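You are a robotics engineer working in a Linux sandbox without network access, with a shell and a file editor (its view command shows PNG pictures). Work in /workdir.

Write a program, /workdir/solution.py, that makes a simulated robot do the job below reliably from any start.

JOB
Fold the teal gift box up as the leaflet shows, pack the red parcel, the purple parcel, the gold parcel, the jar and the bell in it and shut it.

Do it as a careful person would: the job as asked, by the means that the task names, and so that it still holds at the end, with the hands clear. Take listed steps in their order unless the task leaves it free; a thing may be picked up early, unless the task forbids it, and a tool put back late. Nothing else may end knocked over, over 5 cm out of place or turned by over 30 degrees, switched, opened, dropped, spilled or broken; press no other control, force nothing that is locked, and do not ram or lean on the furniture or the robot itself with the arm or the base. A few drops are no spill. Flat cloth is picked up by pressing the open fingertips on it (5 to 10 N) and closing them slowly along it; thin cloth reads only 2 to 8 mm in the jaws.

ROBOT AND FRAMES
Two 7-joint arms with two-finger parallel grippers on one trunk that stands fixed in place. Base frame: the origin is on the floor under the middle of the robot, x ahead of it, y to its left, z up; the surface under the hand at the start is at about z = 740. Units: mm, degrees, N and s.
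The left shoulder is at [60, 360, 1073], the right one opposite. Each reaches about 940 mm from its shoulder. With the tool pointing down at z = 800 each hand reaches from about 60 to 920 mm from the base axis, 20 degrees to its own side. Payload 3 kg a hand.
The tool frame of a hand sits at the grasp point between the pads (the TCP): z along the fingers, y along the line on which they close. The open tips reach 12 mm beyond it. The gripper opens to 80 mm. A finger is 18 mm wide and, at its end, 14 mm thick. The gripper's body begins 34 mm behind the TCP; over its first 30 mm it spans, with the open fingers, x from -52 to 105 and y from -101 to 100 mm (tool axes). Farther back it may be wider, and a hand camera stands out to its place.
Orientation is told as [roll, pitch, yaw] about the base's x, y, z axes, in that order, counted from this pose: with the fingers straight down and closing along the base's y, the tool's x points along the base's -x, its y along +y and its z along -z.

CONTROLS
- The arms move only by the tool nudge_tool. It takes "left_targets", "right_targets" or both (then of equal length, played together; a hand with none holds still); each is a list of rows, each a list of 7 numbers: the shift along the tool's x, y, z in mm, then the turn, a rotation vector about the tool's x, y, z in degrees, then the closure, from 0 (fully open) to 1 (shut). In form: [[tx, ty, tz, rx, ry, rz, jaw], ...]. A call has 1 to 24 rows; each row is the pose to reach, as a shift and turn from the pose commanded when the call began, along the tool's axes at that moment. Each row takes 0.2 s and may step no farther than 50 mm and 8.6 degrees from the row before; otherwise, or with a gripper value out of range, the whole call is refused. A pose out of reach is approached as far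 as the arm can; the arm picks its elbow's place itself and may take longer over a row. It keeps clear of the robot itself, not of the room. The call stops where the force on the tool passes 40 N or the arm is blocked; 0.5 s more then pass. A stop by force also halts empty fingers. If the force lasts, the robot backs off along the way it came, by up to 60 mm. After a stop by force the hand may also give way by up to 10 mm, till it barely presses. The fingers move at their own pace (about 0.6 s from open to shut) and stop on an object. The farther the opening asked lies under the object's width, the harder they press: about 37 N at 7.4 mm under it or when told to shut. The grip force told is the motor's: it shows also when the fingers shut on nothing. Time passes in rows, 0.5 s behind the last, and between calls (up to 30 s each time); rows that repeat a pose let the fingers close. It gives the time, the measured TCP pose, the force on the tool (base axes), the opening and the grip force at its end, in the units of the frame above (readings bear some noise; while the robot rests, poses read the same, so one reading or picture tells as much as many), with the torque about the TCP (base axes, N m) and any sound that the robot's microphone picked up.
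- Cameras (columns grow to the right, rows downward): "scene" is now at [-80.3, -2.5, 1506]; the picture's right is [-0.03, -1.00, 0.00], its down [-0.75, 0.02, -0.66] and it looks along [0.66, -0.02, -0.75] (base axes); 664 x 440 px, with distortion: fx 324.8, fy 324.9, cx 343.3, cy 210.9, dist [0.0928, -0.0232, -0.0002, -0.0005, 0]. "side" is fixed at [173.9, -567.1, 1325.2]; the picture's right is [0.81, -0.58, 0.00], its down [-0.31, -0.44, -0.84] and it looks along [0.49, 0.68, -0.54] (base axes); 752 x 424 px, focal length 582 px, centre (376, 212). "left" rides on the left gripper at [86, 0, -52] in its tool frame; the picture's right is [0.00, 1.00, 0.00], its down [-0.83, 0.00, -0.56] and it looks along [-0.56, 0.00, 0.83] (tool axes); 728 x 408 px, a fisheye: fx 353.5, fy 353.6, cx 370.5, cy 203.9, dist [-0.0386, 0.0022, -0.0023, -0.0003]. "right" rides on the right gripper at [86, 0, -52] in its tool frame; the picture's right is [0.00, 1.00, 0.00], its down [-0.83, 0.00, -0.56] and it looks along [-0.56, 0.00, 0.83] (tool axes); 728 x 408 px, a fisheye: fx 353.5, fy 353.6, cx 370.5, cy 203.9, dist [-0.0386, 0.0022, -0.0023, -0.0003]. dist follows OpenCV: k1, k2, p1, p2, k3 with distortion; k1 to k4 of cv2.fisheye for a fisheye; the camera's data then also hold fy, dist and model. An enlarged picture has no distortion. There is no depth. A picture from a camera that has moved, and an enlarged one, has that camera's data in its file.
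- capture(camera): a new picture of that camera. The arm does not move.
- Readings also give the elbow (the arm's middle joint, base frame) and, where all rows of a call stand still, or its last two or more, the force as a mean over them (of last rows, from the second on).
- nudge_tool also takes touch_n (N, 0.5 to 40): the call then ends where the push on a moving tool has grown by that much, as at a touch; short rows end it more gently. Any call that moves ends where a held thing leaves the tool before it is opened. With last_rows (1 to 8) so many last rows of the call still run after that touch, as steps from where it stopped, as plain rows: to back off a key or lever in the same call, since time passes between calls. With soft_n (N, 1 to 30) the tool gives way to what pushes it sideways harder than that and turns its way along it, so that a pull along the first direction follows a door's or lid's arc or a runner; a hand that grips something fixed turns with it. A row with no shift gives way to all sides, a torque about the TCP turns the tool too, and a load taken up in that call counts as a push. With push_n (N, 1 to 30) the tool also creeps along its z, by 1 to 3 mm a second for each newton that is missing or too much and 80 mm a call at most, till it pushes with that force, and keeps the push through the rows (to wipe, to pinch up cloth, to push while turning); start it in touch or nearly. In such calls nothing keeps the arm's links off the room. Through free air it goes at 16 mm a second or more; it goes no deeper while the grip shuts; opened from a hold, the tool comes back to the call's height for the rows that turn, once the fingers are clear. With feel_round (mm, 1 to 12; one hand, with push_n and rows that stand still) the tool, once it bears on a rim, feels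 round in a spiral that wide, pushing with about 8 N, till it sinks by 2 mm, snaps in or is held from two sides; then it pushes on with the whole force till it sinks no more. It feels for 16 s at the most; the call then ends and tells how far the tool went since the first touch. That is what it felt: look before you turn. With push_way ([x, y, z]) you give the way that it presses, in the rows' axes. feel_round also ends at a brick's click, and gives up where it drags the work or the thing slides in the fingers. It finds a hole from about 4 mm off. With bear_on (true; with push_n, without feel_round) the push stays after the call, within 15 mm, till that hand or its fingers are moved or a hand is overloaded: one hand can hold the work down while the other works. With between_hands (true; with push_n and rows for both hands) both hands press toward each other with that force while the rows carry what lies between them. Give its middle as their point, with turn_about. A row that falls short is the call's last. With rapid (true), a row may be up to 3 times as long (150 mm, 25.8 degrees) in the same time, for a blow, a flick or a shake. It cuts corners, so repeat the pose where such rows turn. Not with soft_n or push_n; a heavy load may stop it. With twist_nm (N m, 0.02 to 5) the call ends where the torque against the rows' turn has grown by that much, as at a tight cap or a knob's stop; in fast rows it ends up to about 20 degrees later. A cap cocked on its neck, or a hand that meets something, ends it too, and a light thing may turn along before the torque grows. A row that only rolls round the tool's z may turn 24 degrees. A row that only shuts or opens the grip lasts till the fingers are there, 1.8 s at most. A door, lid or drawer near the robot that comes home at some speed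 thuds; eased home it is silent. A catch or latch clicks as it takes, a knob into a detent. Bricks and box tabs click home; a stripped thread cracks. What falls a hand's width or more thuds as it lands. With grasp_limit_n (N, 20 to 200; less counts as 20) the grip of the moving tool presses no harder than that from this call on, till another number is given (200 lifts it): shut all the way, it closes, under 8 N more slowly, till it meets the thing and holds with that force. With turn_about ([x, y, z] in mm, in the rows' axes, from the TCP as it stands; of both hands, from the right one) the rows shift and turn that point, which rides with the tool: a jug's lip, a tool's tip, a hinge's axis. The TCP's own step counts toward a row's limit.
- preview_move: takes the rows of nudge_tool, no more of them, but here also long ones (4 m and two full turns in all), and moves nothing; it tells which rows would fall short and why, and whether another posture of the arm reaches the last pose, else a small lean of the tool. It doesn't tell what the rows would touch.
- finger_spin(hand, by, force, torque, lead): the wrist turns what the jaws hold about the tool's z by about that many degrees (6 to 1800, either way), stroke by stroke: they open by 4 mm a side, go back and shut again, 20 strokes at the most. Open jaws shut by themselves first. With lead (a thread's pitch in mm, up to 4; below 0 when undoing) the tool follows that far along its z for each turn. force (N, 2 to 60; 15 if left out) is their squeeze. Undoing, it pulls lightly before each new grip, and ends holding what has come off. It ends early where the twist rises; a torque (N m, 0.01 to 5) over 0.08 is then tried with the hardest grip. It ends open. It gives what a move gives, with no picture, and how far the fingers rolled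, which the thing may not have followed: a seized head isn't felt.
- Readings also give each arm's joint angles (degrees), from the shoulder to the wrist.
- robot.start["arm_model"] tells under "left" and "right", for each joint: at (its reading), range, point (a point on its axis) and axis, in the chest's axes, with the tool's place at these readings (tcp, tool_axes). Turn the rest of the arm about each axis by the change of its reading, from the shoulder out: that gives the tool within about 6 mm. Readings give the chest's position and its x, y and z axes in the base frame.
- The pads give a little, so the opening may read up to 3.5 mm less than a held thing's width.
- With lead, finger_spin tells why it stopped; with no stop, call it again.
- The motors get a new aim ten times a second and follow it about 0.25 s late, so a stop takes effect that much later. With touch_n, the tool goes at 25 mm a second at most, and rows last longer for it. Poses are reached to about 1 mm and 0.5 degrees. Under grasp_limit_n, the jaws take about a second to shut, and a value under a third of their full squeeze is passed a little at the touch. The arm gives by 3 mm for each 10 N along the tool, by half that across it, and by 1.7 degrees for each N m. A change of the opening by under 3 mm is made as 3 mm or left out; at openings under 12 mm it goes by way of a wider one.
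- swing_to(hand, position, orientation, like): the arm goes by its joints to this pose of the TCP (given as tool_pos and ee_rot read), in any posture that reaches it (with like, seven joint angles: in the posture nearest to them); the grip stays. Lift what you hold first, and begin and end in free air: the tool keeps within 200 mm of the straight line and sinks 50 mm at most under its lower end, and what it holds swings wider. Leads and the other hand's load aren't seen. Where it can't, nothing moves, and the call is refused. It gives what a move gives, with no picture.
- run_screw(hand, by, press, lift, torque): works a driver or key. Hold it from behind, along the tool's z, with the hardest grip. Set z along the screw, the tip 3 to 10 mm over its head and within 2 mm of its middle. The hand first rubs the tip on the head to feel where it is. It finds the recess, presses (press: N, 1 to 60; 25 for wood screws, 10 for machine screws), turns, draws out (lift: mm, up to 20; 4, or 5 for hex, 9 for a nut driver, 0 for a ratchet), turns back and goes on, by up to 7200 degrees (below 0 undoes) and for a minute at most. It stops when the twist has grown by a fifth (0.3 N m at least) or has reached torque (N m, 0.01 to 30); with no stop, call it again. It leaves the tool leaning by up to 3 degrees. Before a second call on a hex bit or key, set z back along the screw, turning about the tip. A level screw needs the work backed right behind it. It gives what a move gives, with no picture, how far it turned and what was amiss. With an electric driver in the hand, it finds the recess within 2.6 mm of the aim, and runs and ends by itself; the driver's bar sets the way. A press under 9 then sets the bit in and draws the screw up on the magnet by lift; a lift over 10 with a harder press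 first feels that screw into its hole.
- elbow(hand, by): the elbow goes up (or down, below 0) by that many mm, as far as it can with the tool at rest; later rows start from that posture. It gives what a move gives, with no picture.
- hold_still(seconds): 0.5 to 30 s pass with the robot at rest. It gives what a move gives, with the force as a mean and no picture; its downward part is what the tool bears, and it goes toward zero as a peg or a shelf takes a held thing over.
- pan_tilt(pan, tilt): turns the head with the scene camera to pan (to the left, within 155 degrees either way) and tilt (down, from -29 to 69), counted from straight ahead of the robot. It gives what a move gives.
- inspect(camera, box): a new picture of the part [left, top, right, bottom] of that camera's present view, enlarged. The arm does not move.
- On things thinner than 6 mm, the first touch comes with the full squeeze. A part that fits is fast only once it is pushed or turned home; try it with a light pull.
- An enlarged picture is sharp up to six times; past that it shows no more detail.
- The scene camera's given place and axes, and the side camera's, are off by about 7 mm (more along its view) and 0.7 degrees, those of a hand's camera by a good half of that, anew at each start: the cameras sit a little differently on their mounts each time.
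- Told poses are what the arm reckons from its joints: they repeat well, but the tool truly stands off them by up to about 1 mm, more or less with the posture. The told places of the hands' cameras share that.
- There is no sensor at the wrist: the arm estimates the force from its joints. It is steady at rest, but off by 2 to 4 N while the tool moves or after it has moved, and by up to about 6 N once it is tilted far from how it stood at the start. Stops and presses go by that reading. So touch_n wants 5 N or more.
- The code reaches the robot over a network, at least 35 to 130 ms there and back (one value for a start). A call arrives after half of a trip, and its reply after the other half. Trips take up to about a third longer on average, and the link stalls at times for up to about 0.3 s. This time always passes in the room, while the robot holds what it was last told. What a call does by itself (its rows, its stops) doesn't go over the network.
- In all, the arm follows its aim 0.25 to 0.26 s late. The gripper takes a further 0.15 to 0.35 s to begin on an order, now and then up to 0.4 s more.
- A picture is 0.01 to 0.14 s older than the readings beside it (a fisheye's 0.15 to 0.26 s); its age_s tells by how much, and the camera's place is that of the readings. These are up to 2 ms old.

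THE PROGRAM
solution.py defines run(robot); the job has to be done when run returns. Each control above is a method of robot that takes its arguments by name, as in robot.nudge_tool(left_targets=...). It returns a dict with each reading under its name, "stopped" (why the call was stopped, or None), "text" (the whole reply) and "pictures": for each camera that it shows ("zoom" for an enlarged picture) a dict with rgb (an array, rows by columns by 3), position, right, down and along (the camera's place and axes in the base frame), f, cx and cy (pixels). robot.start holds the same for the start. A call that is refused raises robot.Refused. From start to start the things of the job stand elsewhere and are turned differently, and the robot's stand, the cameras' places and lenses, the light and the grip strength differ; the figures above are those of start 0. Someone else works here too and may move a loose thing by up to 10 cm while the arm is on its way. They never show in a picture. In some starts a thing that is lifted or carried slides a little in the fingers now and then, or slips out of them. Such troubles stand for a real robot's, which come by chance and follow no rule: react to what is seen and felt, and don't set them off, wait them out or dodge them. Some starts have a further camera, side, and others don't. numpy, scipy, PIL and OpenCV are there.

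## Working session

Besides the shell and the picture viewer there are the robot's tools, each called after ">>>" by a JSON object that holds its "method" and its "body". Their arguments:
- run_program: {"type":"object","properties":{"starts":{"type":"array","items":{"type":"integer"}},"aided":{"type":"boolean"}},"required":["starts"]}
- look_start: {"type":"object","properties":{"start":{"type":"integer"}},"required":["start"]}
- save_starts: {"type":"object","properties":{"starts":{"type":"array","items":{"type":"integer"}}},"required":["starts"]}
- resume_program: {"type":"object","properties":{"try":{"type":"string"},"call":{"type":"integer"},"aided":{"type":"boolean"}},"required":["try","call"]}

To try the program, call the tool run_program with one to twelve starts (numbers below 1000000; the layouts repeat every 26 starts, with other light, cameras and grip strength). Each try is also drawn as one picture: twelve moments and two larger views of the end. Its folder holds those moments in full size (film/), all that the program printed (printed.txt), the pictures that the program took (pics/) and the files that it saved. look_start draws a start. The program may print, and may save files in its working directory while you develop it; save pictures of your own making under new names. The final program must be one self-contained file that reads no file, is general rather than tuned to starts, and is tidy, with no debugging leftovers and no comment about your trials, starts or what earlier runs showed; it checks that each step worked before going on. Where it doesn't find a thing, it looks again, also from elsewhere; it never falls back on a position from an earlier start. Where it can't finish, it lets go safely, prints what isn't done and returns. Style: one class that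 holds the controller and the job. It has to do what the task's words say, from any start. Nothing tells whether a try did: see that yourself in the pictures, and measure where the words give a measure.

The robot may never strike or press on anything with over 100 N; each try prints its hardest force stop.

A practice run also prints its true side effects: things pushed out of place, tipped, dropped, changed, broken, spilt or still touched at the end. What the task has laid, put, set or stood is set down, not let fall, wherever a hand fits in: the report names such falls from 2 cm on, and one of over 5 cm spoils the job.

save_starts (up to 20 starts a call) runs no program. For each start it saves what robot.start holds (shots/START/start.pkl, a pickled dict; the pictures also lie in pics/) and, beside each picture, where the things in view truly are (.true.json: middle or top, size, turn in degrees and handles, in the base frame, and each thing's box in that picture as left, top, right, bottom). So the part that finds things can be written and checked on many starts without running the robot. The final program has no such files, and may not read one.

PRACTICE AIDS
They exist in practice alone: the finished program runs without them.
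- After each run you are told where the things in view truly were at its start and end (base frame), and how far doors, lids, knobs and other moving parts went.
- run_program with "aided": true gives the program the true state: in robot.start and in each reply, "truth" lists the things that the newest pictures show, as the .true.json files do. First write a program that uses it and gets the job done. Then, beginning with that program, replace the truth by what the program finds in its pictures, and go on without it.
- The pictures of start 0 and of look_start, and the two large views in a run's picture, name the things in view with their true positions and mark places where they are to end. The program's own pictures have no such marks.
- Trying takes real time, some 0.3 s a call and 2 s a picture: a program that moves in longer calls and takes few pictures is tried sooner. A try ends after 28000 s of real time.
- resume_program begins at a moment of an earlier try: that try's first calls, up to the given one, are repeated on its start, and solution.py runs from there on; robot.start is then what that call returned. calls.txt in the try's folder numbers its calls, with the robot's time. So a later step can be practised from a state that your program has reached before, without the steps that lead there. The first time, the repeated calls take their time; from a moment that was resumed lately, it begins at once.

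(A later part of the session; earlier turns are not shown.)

```bash
cd /workdir; ls
```

```text
__pycache__
arm.py
c2.py
c3.py
c4.py
can.py
fold.py
lib.py
m
mock.py
p
pics
prim.py
q
runs
shots
solution.py
start0
tools
trace.pkl
view
```

```bash
cd /workdir; cat lib.py prim.py; echo ------; cat c4.py; echo ------; cat solution.py
```

```text
import numpy as np, cv2, json, pickle, time
from scipy.spatial.transform import Rotation as Rot
np.set_printoptions(precision=1,suppress=True,linewidth=200)
R0=np.diag([-1.,1,-1])
def rot(rpy): return Rot.from_euler('xyz',rpy,degrees=True).as_matrix()@R0
def rpy_of(R): return Rot.from_matrix(R@R0).as_euler('xyz',degrees=True)
def Rx(a): return Rot.from_euler('x',a,degrees=True).as_matrix()
def Ry(a): return Rot.from_euler('y',a,degrees=True).as_matrix()
def Rz(a): return Rot.from_euler('z',a,degrees=True).as_matrix()
def V(*a): return np.array(a,float)
def split(R,h):
    up=-R[:,2]; ax=np.cross([0,0,1.],up); n=np.linalg.norm(ax); tilt=ax/max(n,1e-9)*np.degrees(np.arctan2(n,up[2]))
    M=Rot.from_rotvec(-tilt,degrees=True).as_matrix()@R@R0; mid=-60 if h=='left' else 70
    return V(tilt[0],tilt[1],(np.degrees(np.arctan2(M[1,0],M[0,0]))-mid+180)%360-180+mid)
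def join(a): return Rot.from_rotvec([a[0],a[1],0],degrees=True).as_matrix()@Rz(a[2])@R0
class Bot:
    def __init__(s,robot):
        s.robot=robot; s.last=robot.start; s.cmd={}; s.jaw={}; s.truth={}; s.n=0
        s.note(robot.start)
        for h in ('left','right'):
            s.sync(h); s.jaw[h]=float(np.clip(1-s.last[h+'_gripper_width']/80,0,1))
    def note(s,r):
        if 'left_tool_pos' in r: s.last=r
        for t in r.get('truth') or []: s.truth[t['name'].replace('teal gift box ','')]=t
        return r
    def call(s,name,**k):
        s.n+=1
        r=s.note(getattr(s.robot,name)(**k))
        if __import__('os').environ.get('ROBOT_DEV_LOG'):
            with open('trace.pkl','ab') as f: pickle.dump((name,k,{a:b for a,b in r.items() if a not in('pictures','truth')}),f)
        return r
    def pos(s,h): return np.array(s.last[h+'_tool_pos'],float)
    def R(s,h): return rot(s.last[h+'_ee_rot'])
    def F(s,h): return np.array(s.last[h+'_wrist_force'],float)
    def sync(s,h): s.cmd[h]=(s.pos(h),s.R(h))
    def swing(s,h,p,R,**k):
        r=s.call('swing_to',hand=h,position=list(map(float,p)),orientation=list(map(float,rpy_of(R))),**k)
        s.cmd[h]=(np.array(p,float),R); return r
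    def move(s,left=None,right=None,step=40,turn=8,**k):
        ways={h:w for h,w in (('left',left),('right',right)) if w is not None}
        n=len(next(iter(ways.values())))
        cur={h:(*s.cmd[h],s.jaw[h]) for h in ways}; rows={h:[] for h in ways}
        for i in range(n):
            tgt={}; m=1; dec={}
            for h,w in ways.items():
                p,R,j=(list(w[i])+[None]*3)[:3]; c=cur[h]
                t=tgt[h]=(c[0] if p is None else np.array(p,float),c[1] if R is None else R,c[2] if j is None else j)
                dec[h]=a,b=split(c[1],h),split(t[1],h)
                m=max(m,int(np.ceil(np.linalg.norm(t[0]-c[0])/step-1e-6)),int(np.ceil(np.linalg.norm(a-b)/turn*1.02-1e-6)))
            for h,t in tgt.items():
                c=cur[h]; a,b=dec[h]
                for q in range(1,m+1):
                    f=q/m; rows[h].append((c[0]+f*(t[0]-c[0]),join(a+f*(b-a)),t[2]))
                cur[h]=t
        N=len(next(iter(rows.values())))
        i=0
        while i<N:
            e=min(N,i+24)
            for h in ways:
                while np.degrees(Rot.from_matrix(s.cmd[h][1].T@rows[h][e-1][1]).magnitude())>170: e-=1
            args={}
            for h in ways:
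                p0,Rr=s.cmd[h]
                args[h+'_targets']=[[*map(float,Rr.T@(p-p0)),*map(float,Rot.from_matrix(Rr.T@R).as_rotvec(degrees=True)),float(j)] for p,R,j in rows[h][i:e]]
            r=s.call('nudge_tool',**args,**k)
            for h in ways:
                s.cmd[h]=rows[h][e-1][:2]; s.jaw[h]=rows[h][e-1][2]
            if r['stopped']:
                print('  stopped:',r['stopped'].split(';')[0][:150])
                for h in ways: s.sync(h)
                return r
            i=e
        return r
    def go(s,h,*w,**k): return s.move(**{h:list(w)},**k)
    def setbox(s,x,y,yaw,z=740.):
        s.o=V(x,y,z); s.B=Rz(yaw); s.yaw=yaw
    def W(s,u,v,w): return s.o+s.B@V(u,v,w)
    def loc(s,p): return s.B.T@(np.array(p)-s.o)
    def O(s,yaw=0,ru=0,rv=0): return s.B@Ry(rv)@Rx(ru)@Rz(yaw)@R0
    def show(s,tag='',hands=('left','right')):
        t=' | '.join(f"{h[0]} {s.loc(s.pos(h))} F{s.B.T@s.F(h)} w{s.last[h+'_gripper_width']} j{[int(s.last[h+'_joint angles'][i]) for i in (2,4,5,6)]}" for h in hands)
        snd=[l for l in s.last['text'].split('\n') if 'sound' in l or 'heard' in l]
        print(f'#{s.n} {tag}: {t} || {s.angles()}',*snd)
    def angles(s,r=None):
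        T=(r or s.last).get('truth') or []
        b=[t for t in T if t['name']=='teal gift box']
        ab=lambda n:''.join(w[0].upper() for w in n.replace('teal gift box ','').split())
        old=s.__dict__.setdefault('shown',{}); ch=[t for t in T if 'now' in t and 'gift' in t['name'] and abs(t['now']-old.get(t['name'],0))>0.7]
        for t in ch: old[t['name']]=t['now']
        return ' '.join(f"{ab(t['name'])}={t['now']}" for t in ch)+' '+' '.join(f"box{t['centre']} y{t['yaw']} t{t['tilt']}" for t in b)
    def zoom(s,cam,p,size,pic=None):
        pic=pic or s.pics[cam]
        c=project(pic,np.array([p]))[0]; d=np.linalg.norm(np.array(p)-pic['position']); h=size/d*pic['f']/2
        H,W=pic['rgb'].shape[:2]
        box=[int(max(0,c[0]-h*W/H)),int(max(0,c[1]-h)),int(min(W,c[0]+h*W/H)),int(min(H,c[1]+h))]
        return s.call('inspect',camera=cam,box=box)
def project(pic,P):
    A=np.array([pic['right'],pic['down'],pic['along']]); c=(np.asarray(P,float)-pic['position'])@A.T
    x,y=c[...,0]/c[...,2],c[...,1]/c[...,2]; m=pic.get('model')
    if m=='fisheye':
        r=np.hypot(c[...,0],c[...,1])+1e-9; th=np.arctan2(r,c[...,2]); k=pic['dist']; t2=th*th
        d=th*(1+t2*(k[0]+t2*(k[1]+t2*(k[2]+t2*k[3])))); x,y=d*c[...,0]/r,d*c[...,1]/r
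    elif m=='radial':
        k1,k2,p1,p2,k3=pic['dist']; r2=x*x+y*y; g=1+r2*(k1+r2*(k2+r2*k3))
        x,y=x*g+2*p1*x*y+p2*(r2+2*x*x),y*g+p1*(r2+2*y*y)+2*p2*x*y
    return np.stack([pic['f']*x+pic['cx'],pic.get('fy',pic['f'])*y+pic['cy']],-1)
def loadpic(path):
    p=json.load(open(path.replace('.png','.json')))
    for k in ('position','right','down','along'): p[k]=np.array(p[k])
    p['rgb']=cv2.imread(path)[:,:,::-1].copy(); return p
def print(*a,**k):
    if not __import__("os").environ.get("ROBOT_DEV_LOG"): return __import__("builtins").print(*a,**k)
    import builtins
    with open('log.txt','a') as f: builtins.print(*a,file=f)
from lib import *
sin=lambda a:np.sin(np.radians(a)); cos=lambda a:np.cos(np.radians(a))
J=lambda w:float(np.clip(1-w/80,0,1))
UP=V(0,0,1)
def turn(ax,a): return Rot.from_rotvec(np.array(ax,float)*np.radians(a)).as_matrix()
class Job(Bot):
    def locate(s):
        t=s.truth['teal gift box']; s.setbox(*t['centre'][:2],t['yaw'])
    def ang(s,n): return s.truth[n]['now']
    def g(s,h): return s.last[h+'_grip_force']
    def T(s,psi,lean=0,roll=0): return Rz(psi)@Ry(lean)@Rx(roll)@R0
    def at(s,p,R,w=None,off=(0,0,0)):
        return (s.W(*(V(*p)-R@V(*off))),s.B@R,None if w is None else J(w))
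    def tip(s,h,off): return s.loc(s.pos(h)+s.R(h)@V(*off))
    def rock(s,h,H,e,psi,L,a0,phi1,D=9,P=25):
        H=V(*H); e=V(*e); ax=np.cross(UP,e); R1=s.T(psi); sy=np.sign(R1[:,1]@e)
        def inner(D,z,w,phi,wc): return s.at(H-e*D+UP*z,turn(ax,-phi)@R1,wc,(0,-sy*(w/2+9),12))
        wd=lambda:s.last[h+'_gripper_width']
        def show(t): print('  ',t,s.tip(h,(0,sy*wd()/2,12)),s.tip(h,(0,-sy*(wd()/2+9),12)),f"{np.degrees(np.arcsin(sy*s.R(h)[2,1])):.1f} F{s.B.T@s.F(h)} w{wd()} g{s.g(h)}",s.angles())
        r0=L*cos(a0)+1.5*sin(a0); w=r0+3+D-9; t0=-2 if a0<4 else 0
        s.go(h,inner(D,60,w,t0,w)); s.go(h,inner(D,14,w,t0,w),step=20); s.go(h,inner(D,-2,w,t0,w),step=3); show('touch')
        zt=s.tip(h,(0,-sy*(w/2+9),12))[2]; k=np.clip(s.F(h)[2]/(zt+2),1.5,3); zi=zt-P/k
        s.go(h,inner(D,zi,w,t0,w),step=3); show(f'press k{k:.1f}')
        wc=w; phi=t0; ww=w
        while True:
            for i in range(3):
                if s.g(h)>(9 if phi==t0 else 7.5): break
                wc-=3.2; s.go(h,(None,None,J(wc))); show('sq')
                if phi>t0 and s.g(h)<4: phi1=0; break
            if phi>=phi1: break
            phi=min(phi1,phi+6); s.go(h,inner(D,zi,wd()+2,phi,wc),turn=2); show(f'ph{phi}')
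        s.go(h,(None,None,J(wd()+4))); show('open')
        w=wd(); s.go(h,inner(D,8,w,phi,w),inner(D+5,10,w,phi,w+14),inner(D+5,60,w,0,w+14),step=6); show('rel')
------
from c2 import *
U=V(1,0,0)
def frame(z,x): return np.array([x,np.cross(z,x),z]).T
class C4(C2):
    def lidframe(s,b,c=0):
        t=V(0,cos(b+c),sin(b+c)); n=V(0,-t[2],t[1]); H=V(0,74.2,1.5)+45.1*V(0,cos(b),sin(b))
        return (lambda u,v:H+(v-119.3)*t+u*U),t,n
    def grip(s,H,e,n,k,a,p,r,w,off=0):
        """hand along a panel that is hinged at H (flat along e, folding toward n), leaning by p toward k"""
        d=e*cos(a)+n*sin(a); m=n*cos(a)-e*sin(a)
        return s.at(H+d*r+m*off,frame(-(d*cos(p)+k*sin(p)),s.cam*(k*cos(p)-d*sin(p))),w,(0,0,12))
    def back(s,x,ur=60,ul=-80,p=55,b0=56,tilt=42):
        RR=s.T(180,-8); s.cam=-1; E=V(0,-75.5,0)
        def tipped(pose,f):
            M=s.B@turn(U,f)@s.B.T; o=s.W(*E); return (o+M@(pose[0]-o)+UP*min(f,14)*1.5,M@pose[1],pose[2])
        s.wall=wall=lambda z,w:s.at((ur,-70.6,z),RR,w,(0,0,12))
        def G(b,a,w,r=19,off=0,p=p):
            P,t,n=s.lidframe(b); return s.grip(P(ul,257.5),t,n,-U,a,p,r,w,off)
        s.go('right',wall(14,30),wall(12,0),wall(12,0)); s.show('pinch',['right'])
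        s.o[0]=x
        s.go('right',*[tipped(wall(12,0),f) for f in np.linspace(0,tilt,11)[1:]]); s.show('up',['right'])
        s.go('left',s.at((-250,150,250),s.T(150,0),80),tipped(G(0,0,80,75),tilt),tipped(G(0,0,80),tilt),*[tipped(G(0,0,0),tilt)]*3); s.show('flap',['left'])
        fs=np.linspace(tilt,0,11)[1:]
        s.move(right=[tipped(wall(12-(f==0),0),f) for f in fs],left=[tipped(G((tilt-f)*1.3,0,0),f) for f in fs]); s.show('down')
        s.go('left',*[G(b,0,0) for b in np.linspace(tilt*1.3,94,8)[1:]]); s.show('94',['left'])
        s.call('hold_still',seconds=3)
        s.go('left',*[G(b,0,0) for b in np.linspace(94,b0,7)[1:]]); s.show('rest',['left'])
    def Gf(s,b,a,w,r=19,off=0,p=55,ul=-80):
        s.cam=-1; P,t,n=s.lidframe(b); return s.grip(P(ul,257.5),t,n,-U,a,p,r,w,off)
    def Gw(s,sg,b,a,w,r=16,off=0,p=30):
        v=200
        s.cam=-1; P,t,n=s.lidframe(b); return s.grip(P(sg*116.4,v),sg*U,n,t,a,p,r,w,off)
    def flap(s,b=56,b1=72,top=108):
        G=s.Gf
        s.go('left',*[G(b,a,0) for a in np.linspace(0,top,16)[1:]]); s.show('turned',['left'])
        s.call('hold_still',seconds=3)
        s.go('left',*[G(b,a,0) for a in np.linspace(top,62,7)[1:]],G((b+b1)/2,62,0),G(b1,62,0)); s.show('back',['left'])
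        s.go('right',s.wall(11,40),s.wall(11,40),up(s.wall(11,40),70)); s.show('off',['right'])
    def wing(s,sg,b=72,w=0,top=108):
        h=HAND[sg]; G=lambda *a:s.Gw(sg,b,*a)
        s.go(h,up(G(0,70,90),40),G(0,70,55),G(0,70),*[G(0,0)]*3); s.show('pinched',[h])
        if sg>0: s.hemflap(b)
        s.go(h,*[G(a,0) for a in np.linspace(0,top,15)[1:]]); s.show('turned',[h])
        s.call('hold_still',seconds=2)
        s.go(h,*[G(a,0) for a in np.linspace(top,62,7)[1:]],G(62,30),G(62,30,52),G(30,38,52,0),G(0,38,40,0)); s.show('over',[h])
        s.hem(h,G,w)
    def hem(s,h,G,w):
        s.go(h,*[G(0,38,r,0) for r in (25,18,11,4,-2)]); s.show('90',[h])
        s.go(h,G(0,25,-2,2),G(0,25,-2,6),G(0,25,-3,10),*[G(0,25,r,10) for r in (-9,-16,-23)]); s.show('in',[h])
        s.go(h,G(0,w,-23,9),G(0,w,-23,max(w/2-1.5,4)),G(0,w,-23,max(w/2-1.5,1.5)),soft=True); s.show(f'hem g{s.g(h)}',[h])
    def hemflap(s,b=62,ul=-55):
        h='left'; G=lambda a,w,r=19,off=0,p=35,ul=ul:s.Gf(b,a,w,r,off,p,ul)
        s.go(h,G(62,30,19,0,55,-80),G(62,30,52,0,55,-80),G(33,38,56,0,45,-65),G(0,38,42,0)); s.show('over',[h])
        s.hem(h,G,0)
        s.unflap=[G(0,30,-22,10),G(0,42,-15,15),G(0,42,0,15),G(0,42,45,15)]
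    def unwing(s,sg,b):
        G=lambda *a:s.Gw(sg,b,*a)
        return [G(0,30,-22,12),G(0,40,-12,17),G(0,40,0,17),G(0,40,45,17),up(G(0,40,70,17),50)]
    def shut(s,b0=38,ul=-50,ur=80):
        RR=s.T(180,-38); RL=s.T(0,-12); sy=np.sign(RL[1,1]); ax=-RR[:,2]
        wall=lambda back,w:s.at(V(ur,-70.6,29)+UP*back,RR,w,(0,0,12))
        s.go('right',wall(70,36),wall(25,36),wall(0,36),wall(0,0),wall(0,0)); s.show('hold',['right'])
        s.setbox(525,s.o[1],-90); s.go('right',up(wall(0,0),3),wall(0,0),step=10)
        def push(th,out=0,b=90):
            b=min(th,b); P,t,n=s.lidframe(b,th-b)
            p=P(ul,259)-n*1.5+V(0,out,-11) if th<90 else P(ul,246)-n*(1.5+out)
            return s.at(p,RL,80,(0,sy*40,12))
        s.go('left',up(push(b0,18),90),push(b0,18),push(b0,5),*[push(a) for a in np.linspace(b0,86,8)]); s.show('86')
        s.go('left',*[push(a) for a in np.linspace(93,130,6)]); s.show('130'); s.look((0,20,70),200)
        s.go('right',wall(0,30),wall(0,30),wall(25,30),s.at((130,-110,75),RR,30),s.at((150,-170,140),s.T(180,-20),30),s.at((150,-300,300),s.T(150,0),30)); s.show('off',['right'])
        for a in (140,150,160,166,172,178,181):
            s.go('left',push(a-2),push(a)); s.show(f'{a}',['left'])
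            if a==160: s.look((0,20,40),160)
            if s.F('left')[2]>20: break
        s.look((0,20,40),160)
        s.call('hold_still',seconds=3)
        s.go('left',up(push(180),6),up(push(180),12)); s.show('rel',['left']); s.look((0,20,40),160)
        s.go('left',up(push(180),25),up(push(180),40),step=4); s.show('rel',['left']); s.look((0,20,40),160)
------
import sys,os; sys.path.insert(0,'/workdir'); os.environ['ROBOT_DEV_LOG']='1'
from c4 import *
def run(robot):
    try: main(C4(robot))
    except Abort: pass
def main(s):
    s.locate(); b=59
    s.back(460,b0=b); s.flap(b,b)
    s.go('right',s.at((220,0,180),s.T(150,-20),70))
    s.wing(1,b)
    s.go('left',*s.unflap); s.show('rel')
    b=53; s.move(left=[s.at((-230,150,260),s.T(60,0),70)],right=[s.Gw(1,b,0,0,-23,1.5)])
    s.wing(-1,b,0); s.call('hold_still',seconds=5); s.look((0,100,80),300)
    s.go('left',*s.unwing(-1,b)); s.show('rel')
    s.go('right',s.Gw(1,48,0,0,-23,1.5),*s.unwing(1,48)); s.show('rel'); s.locate()
    s.move(left=[s.at((-150,200,260),s.T(0,-15),80)],right=[s.at((220,-70,150),s.T(180,-40),36)])
    s.shut()
```

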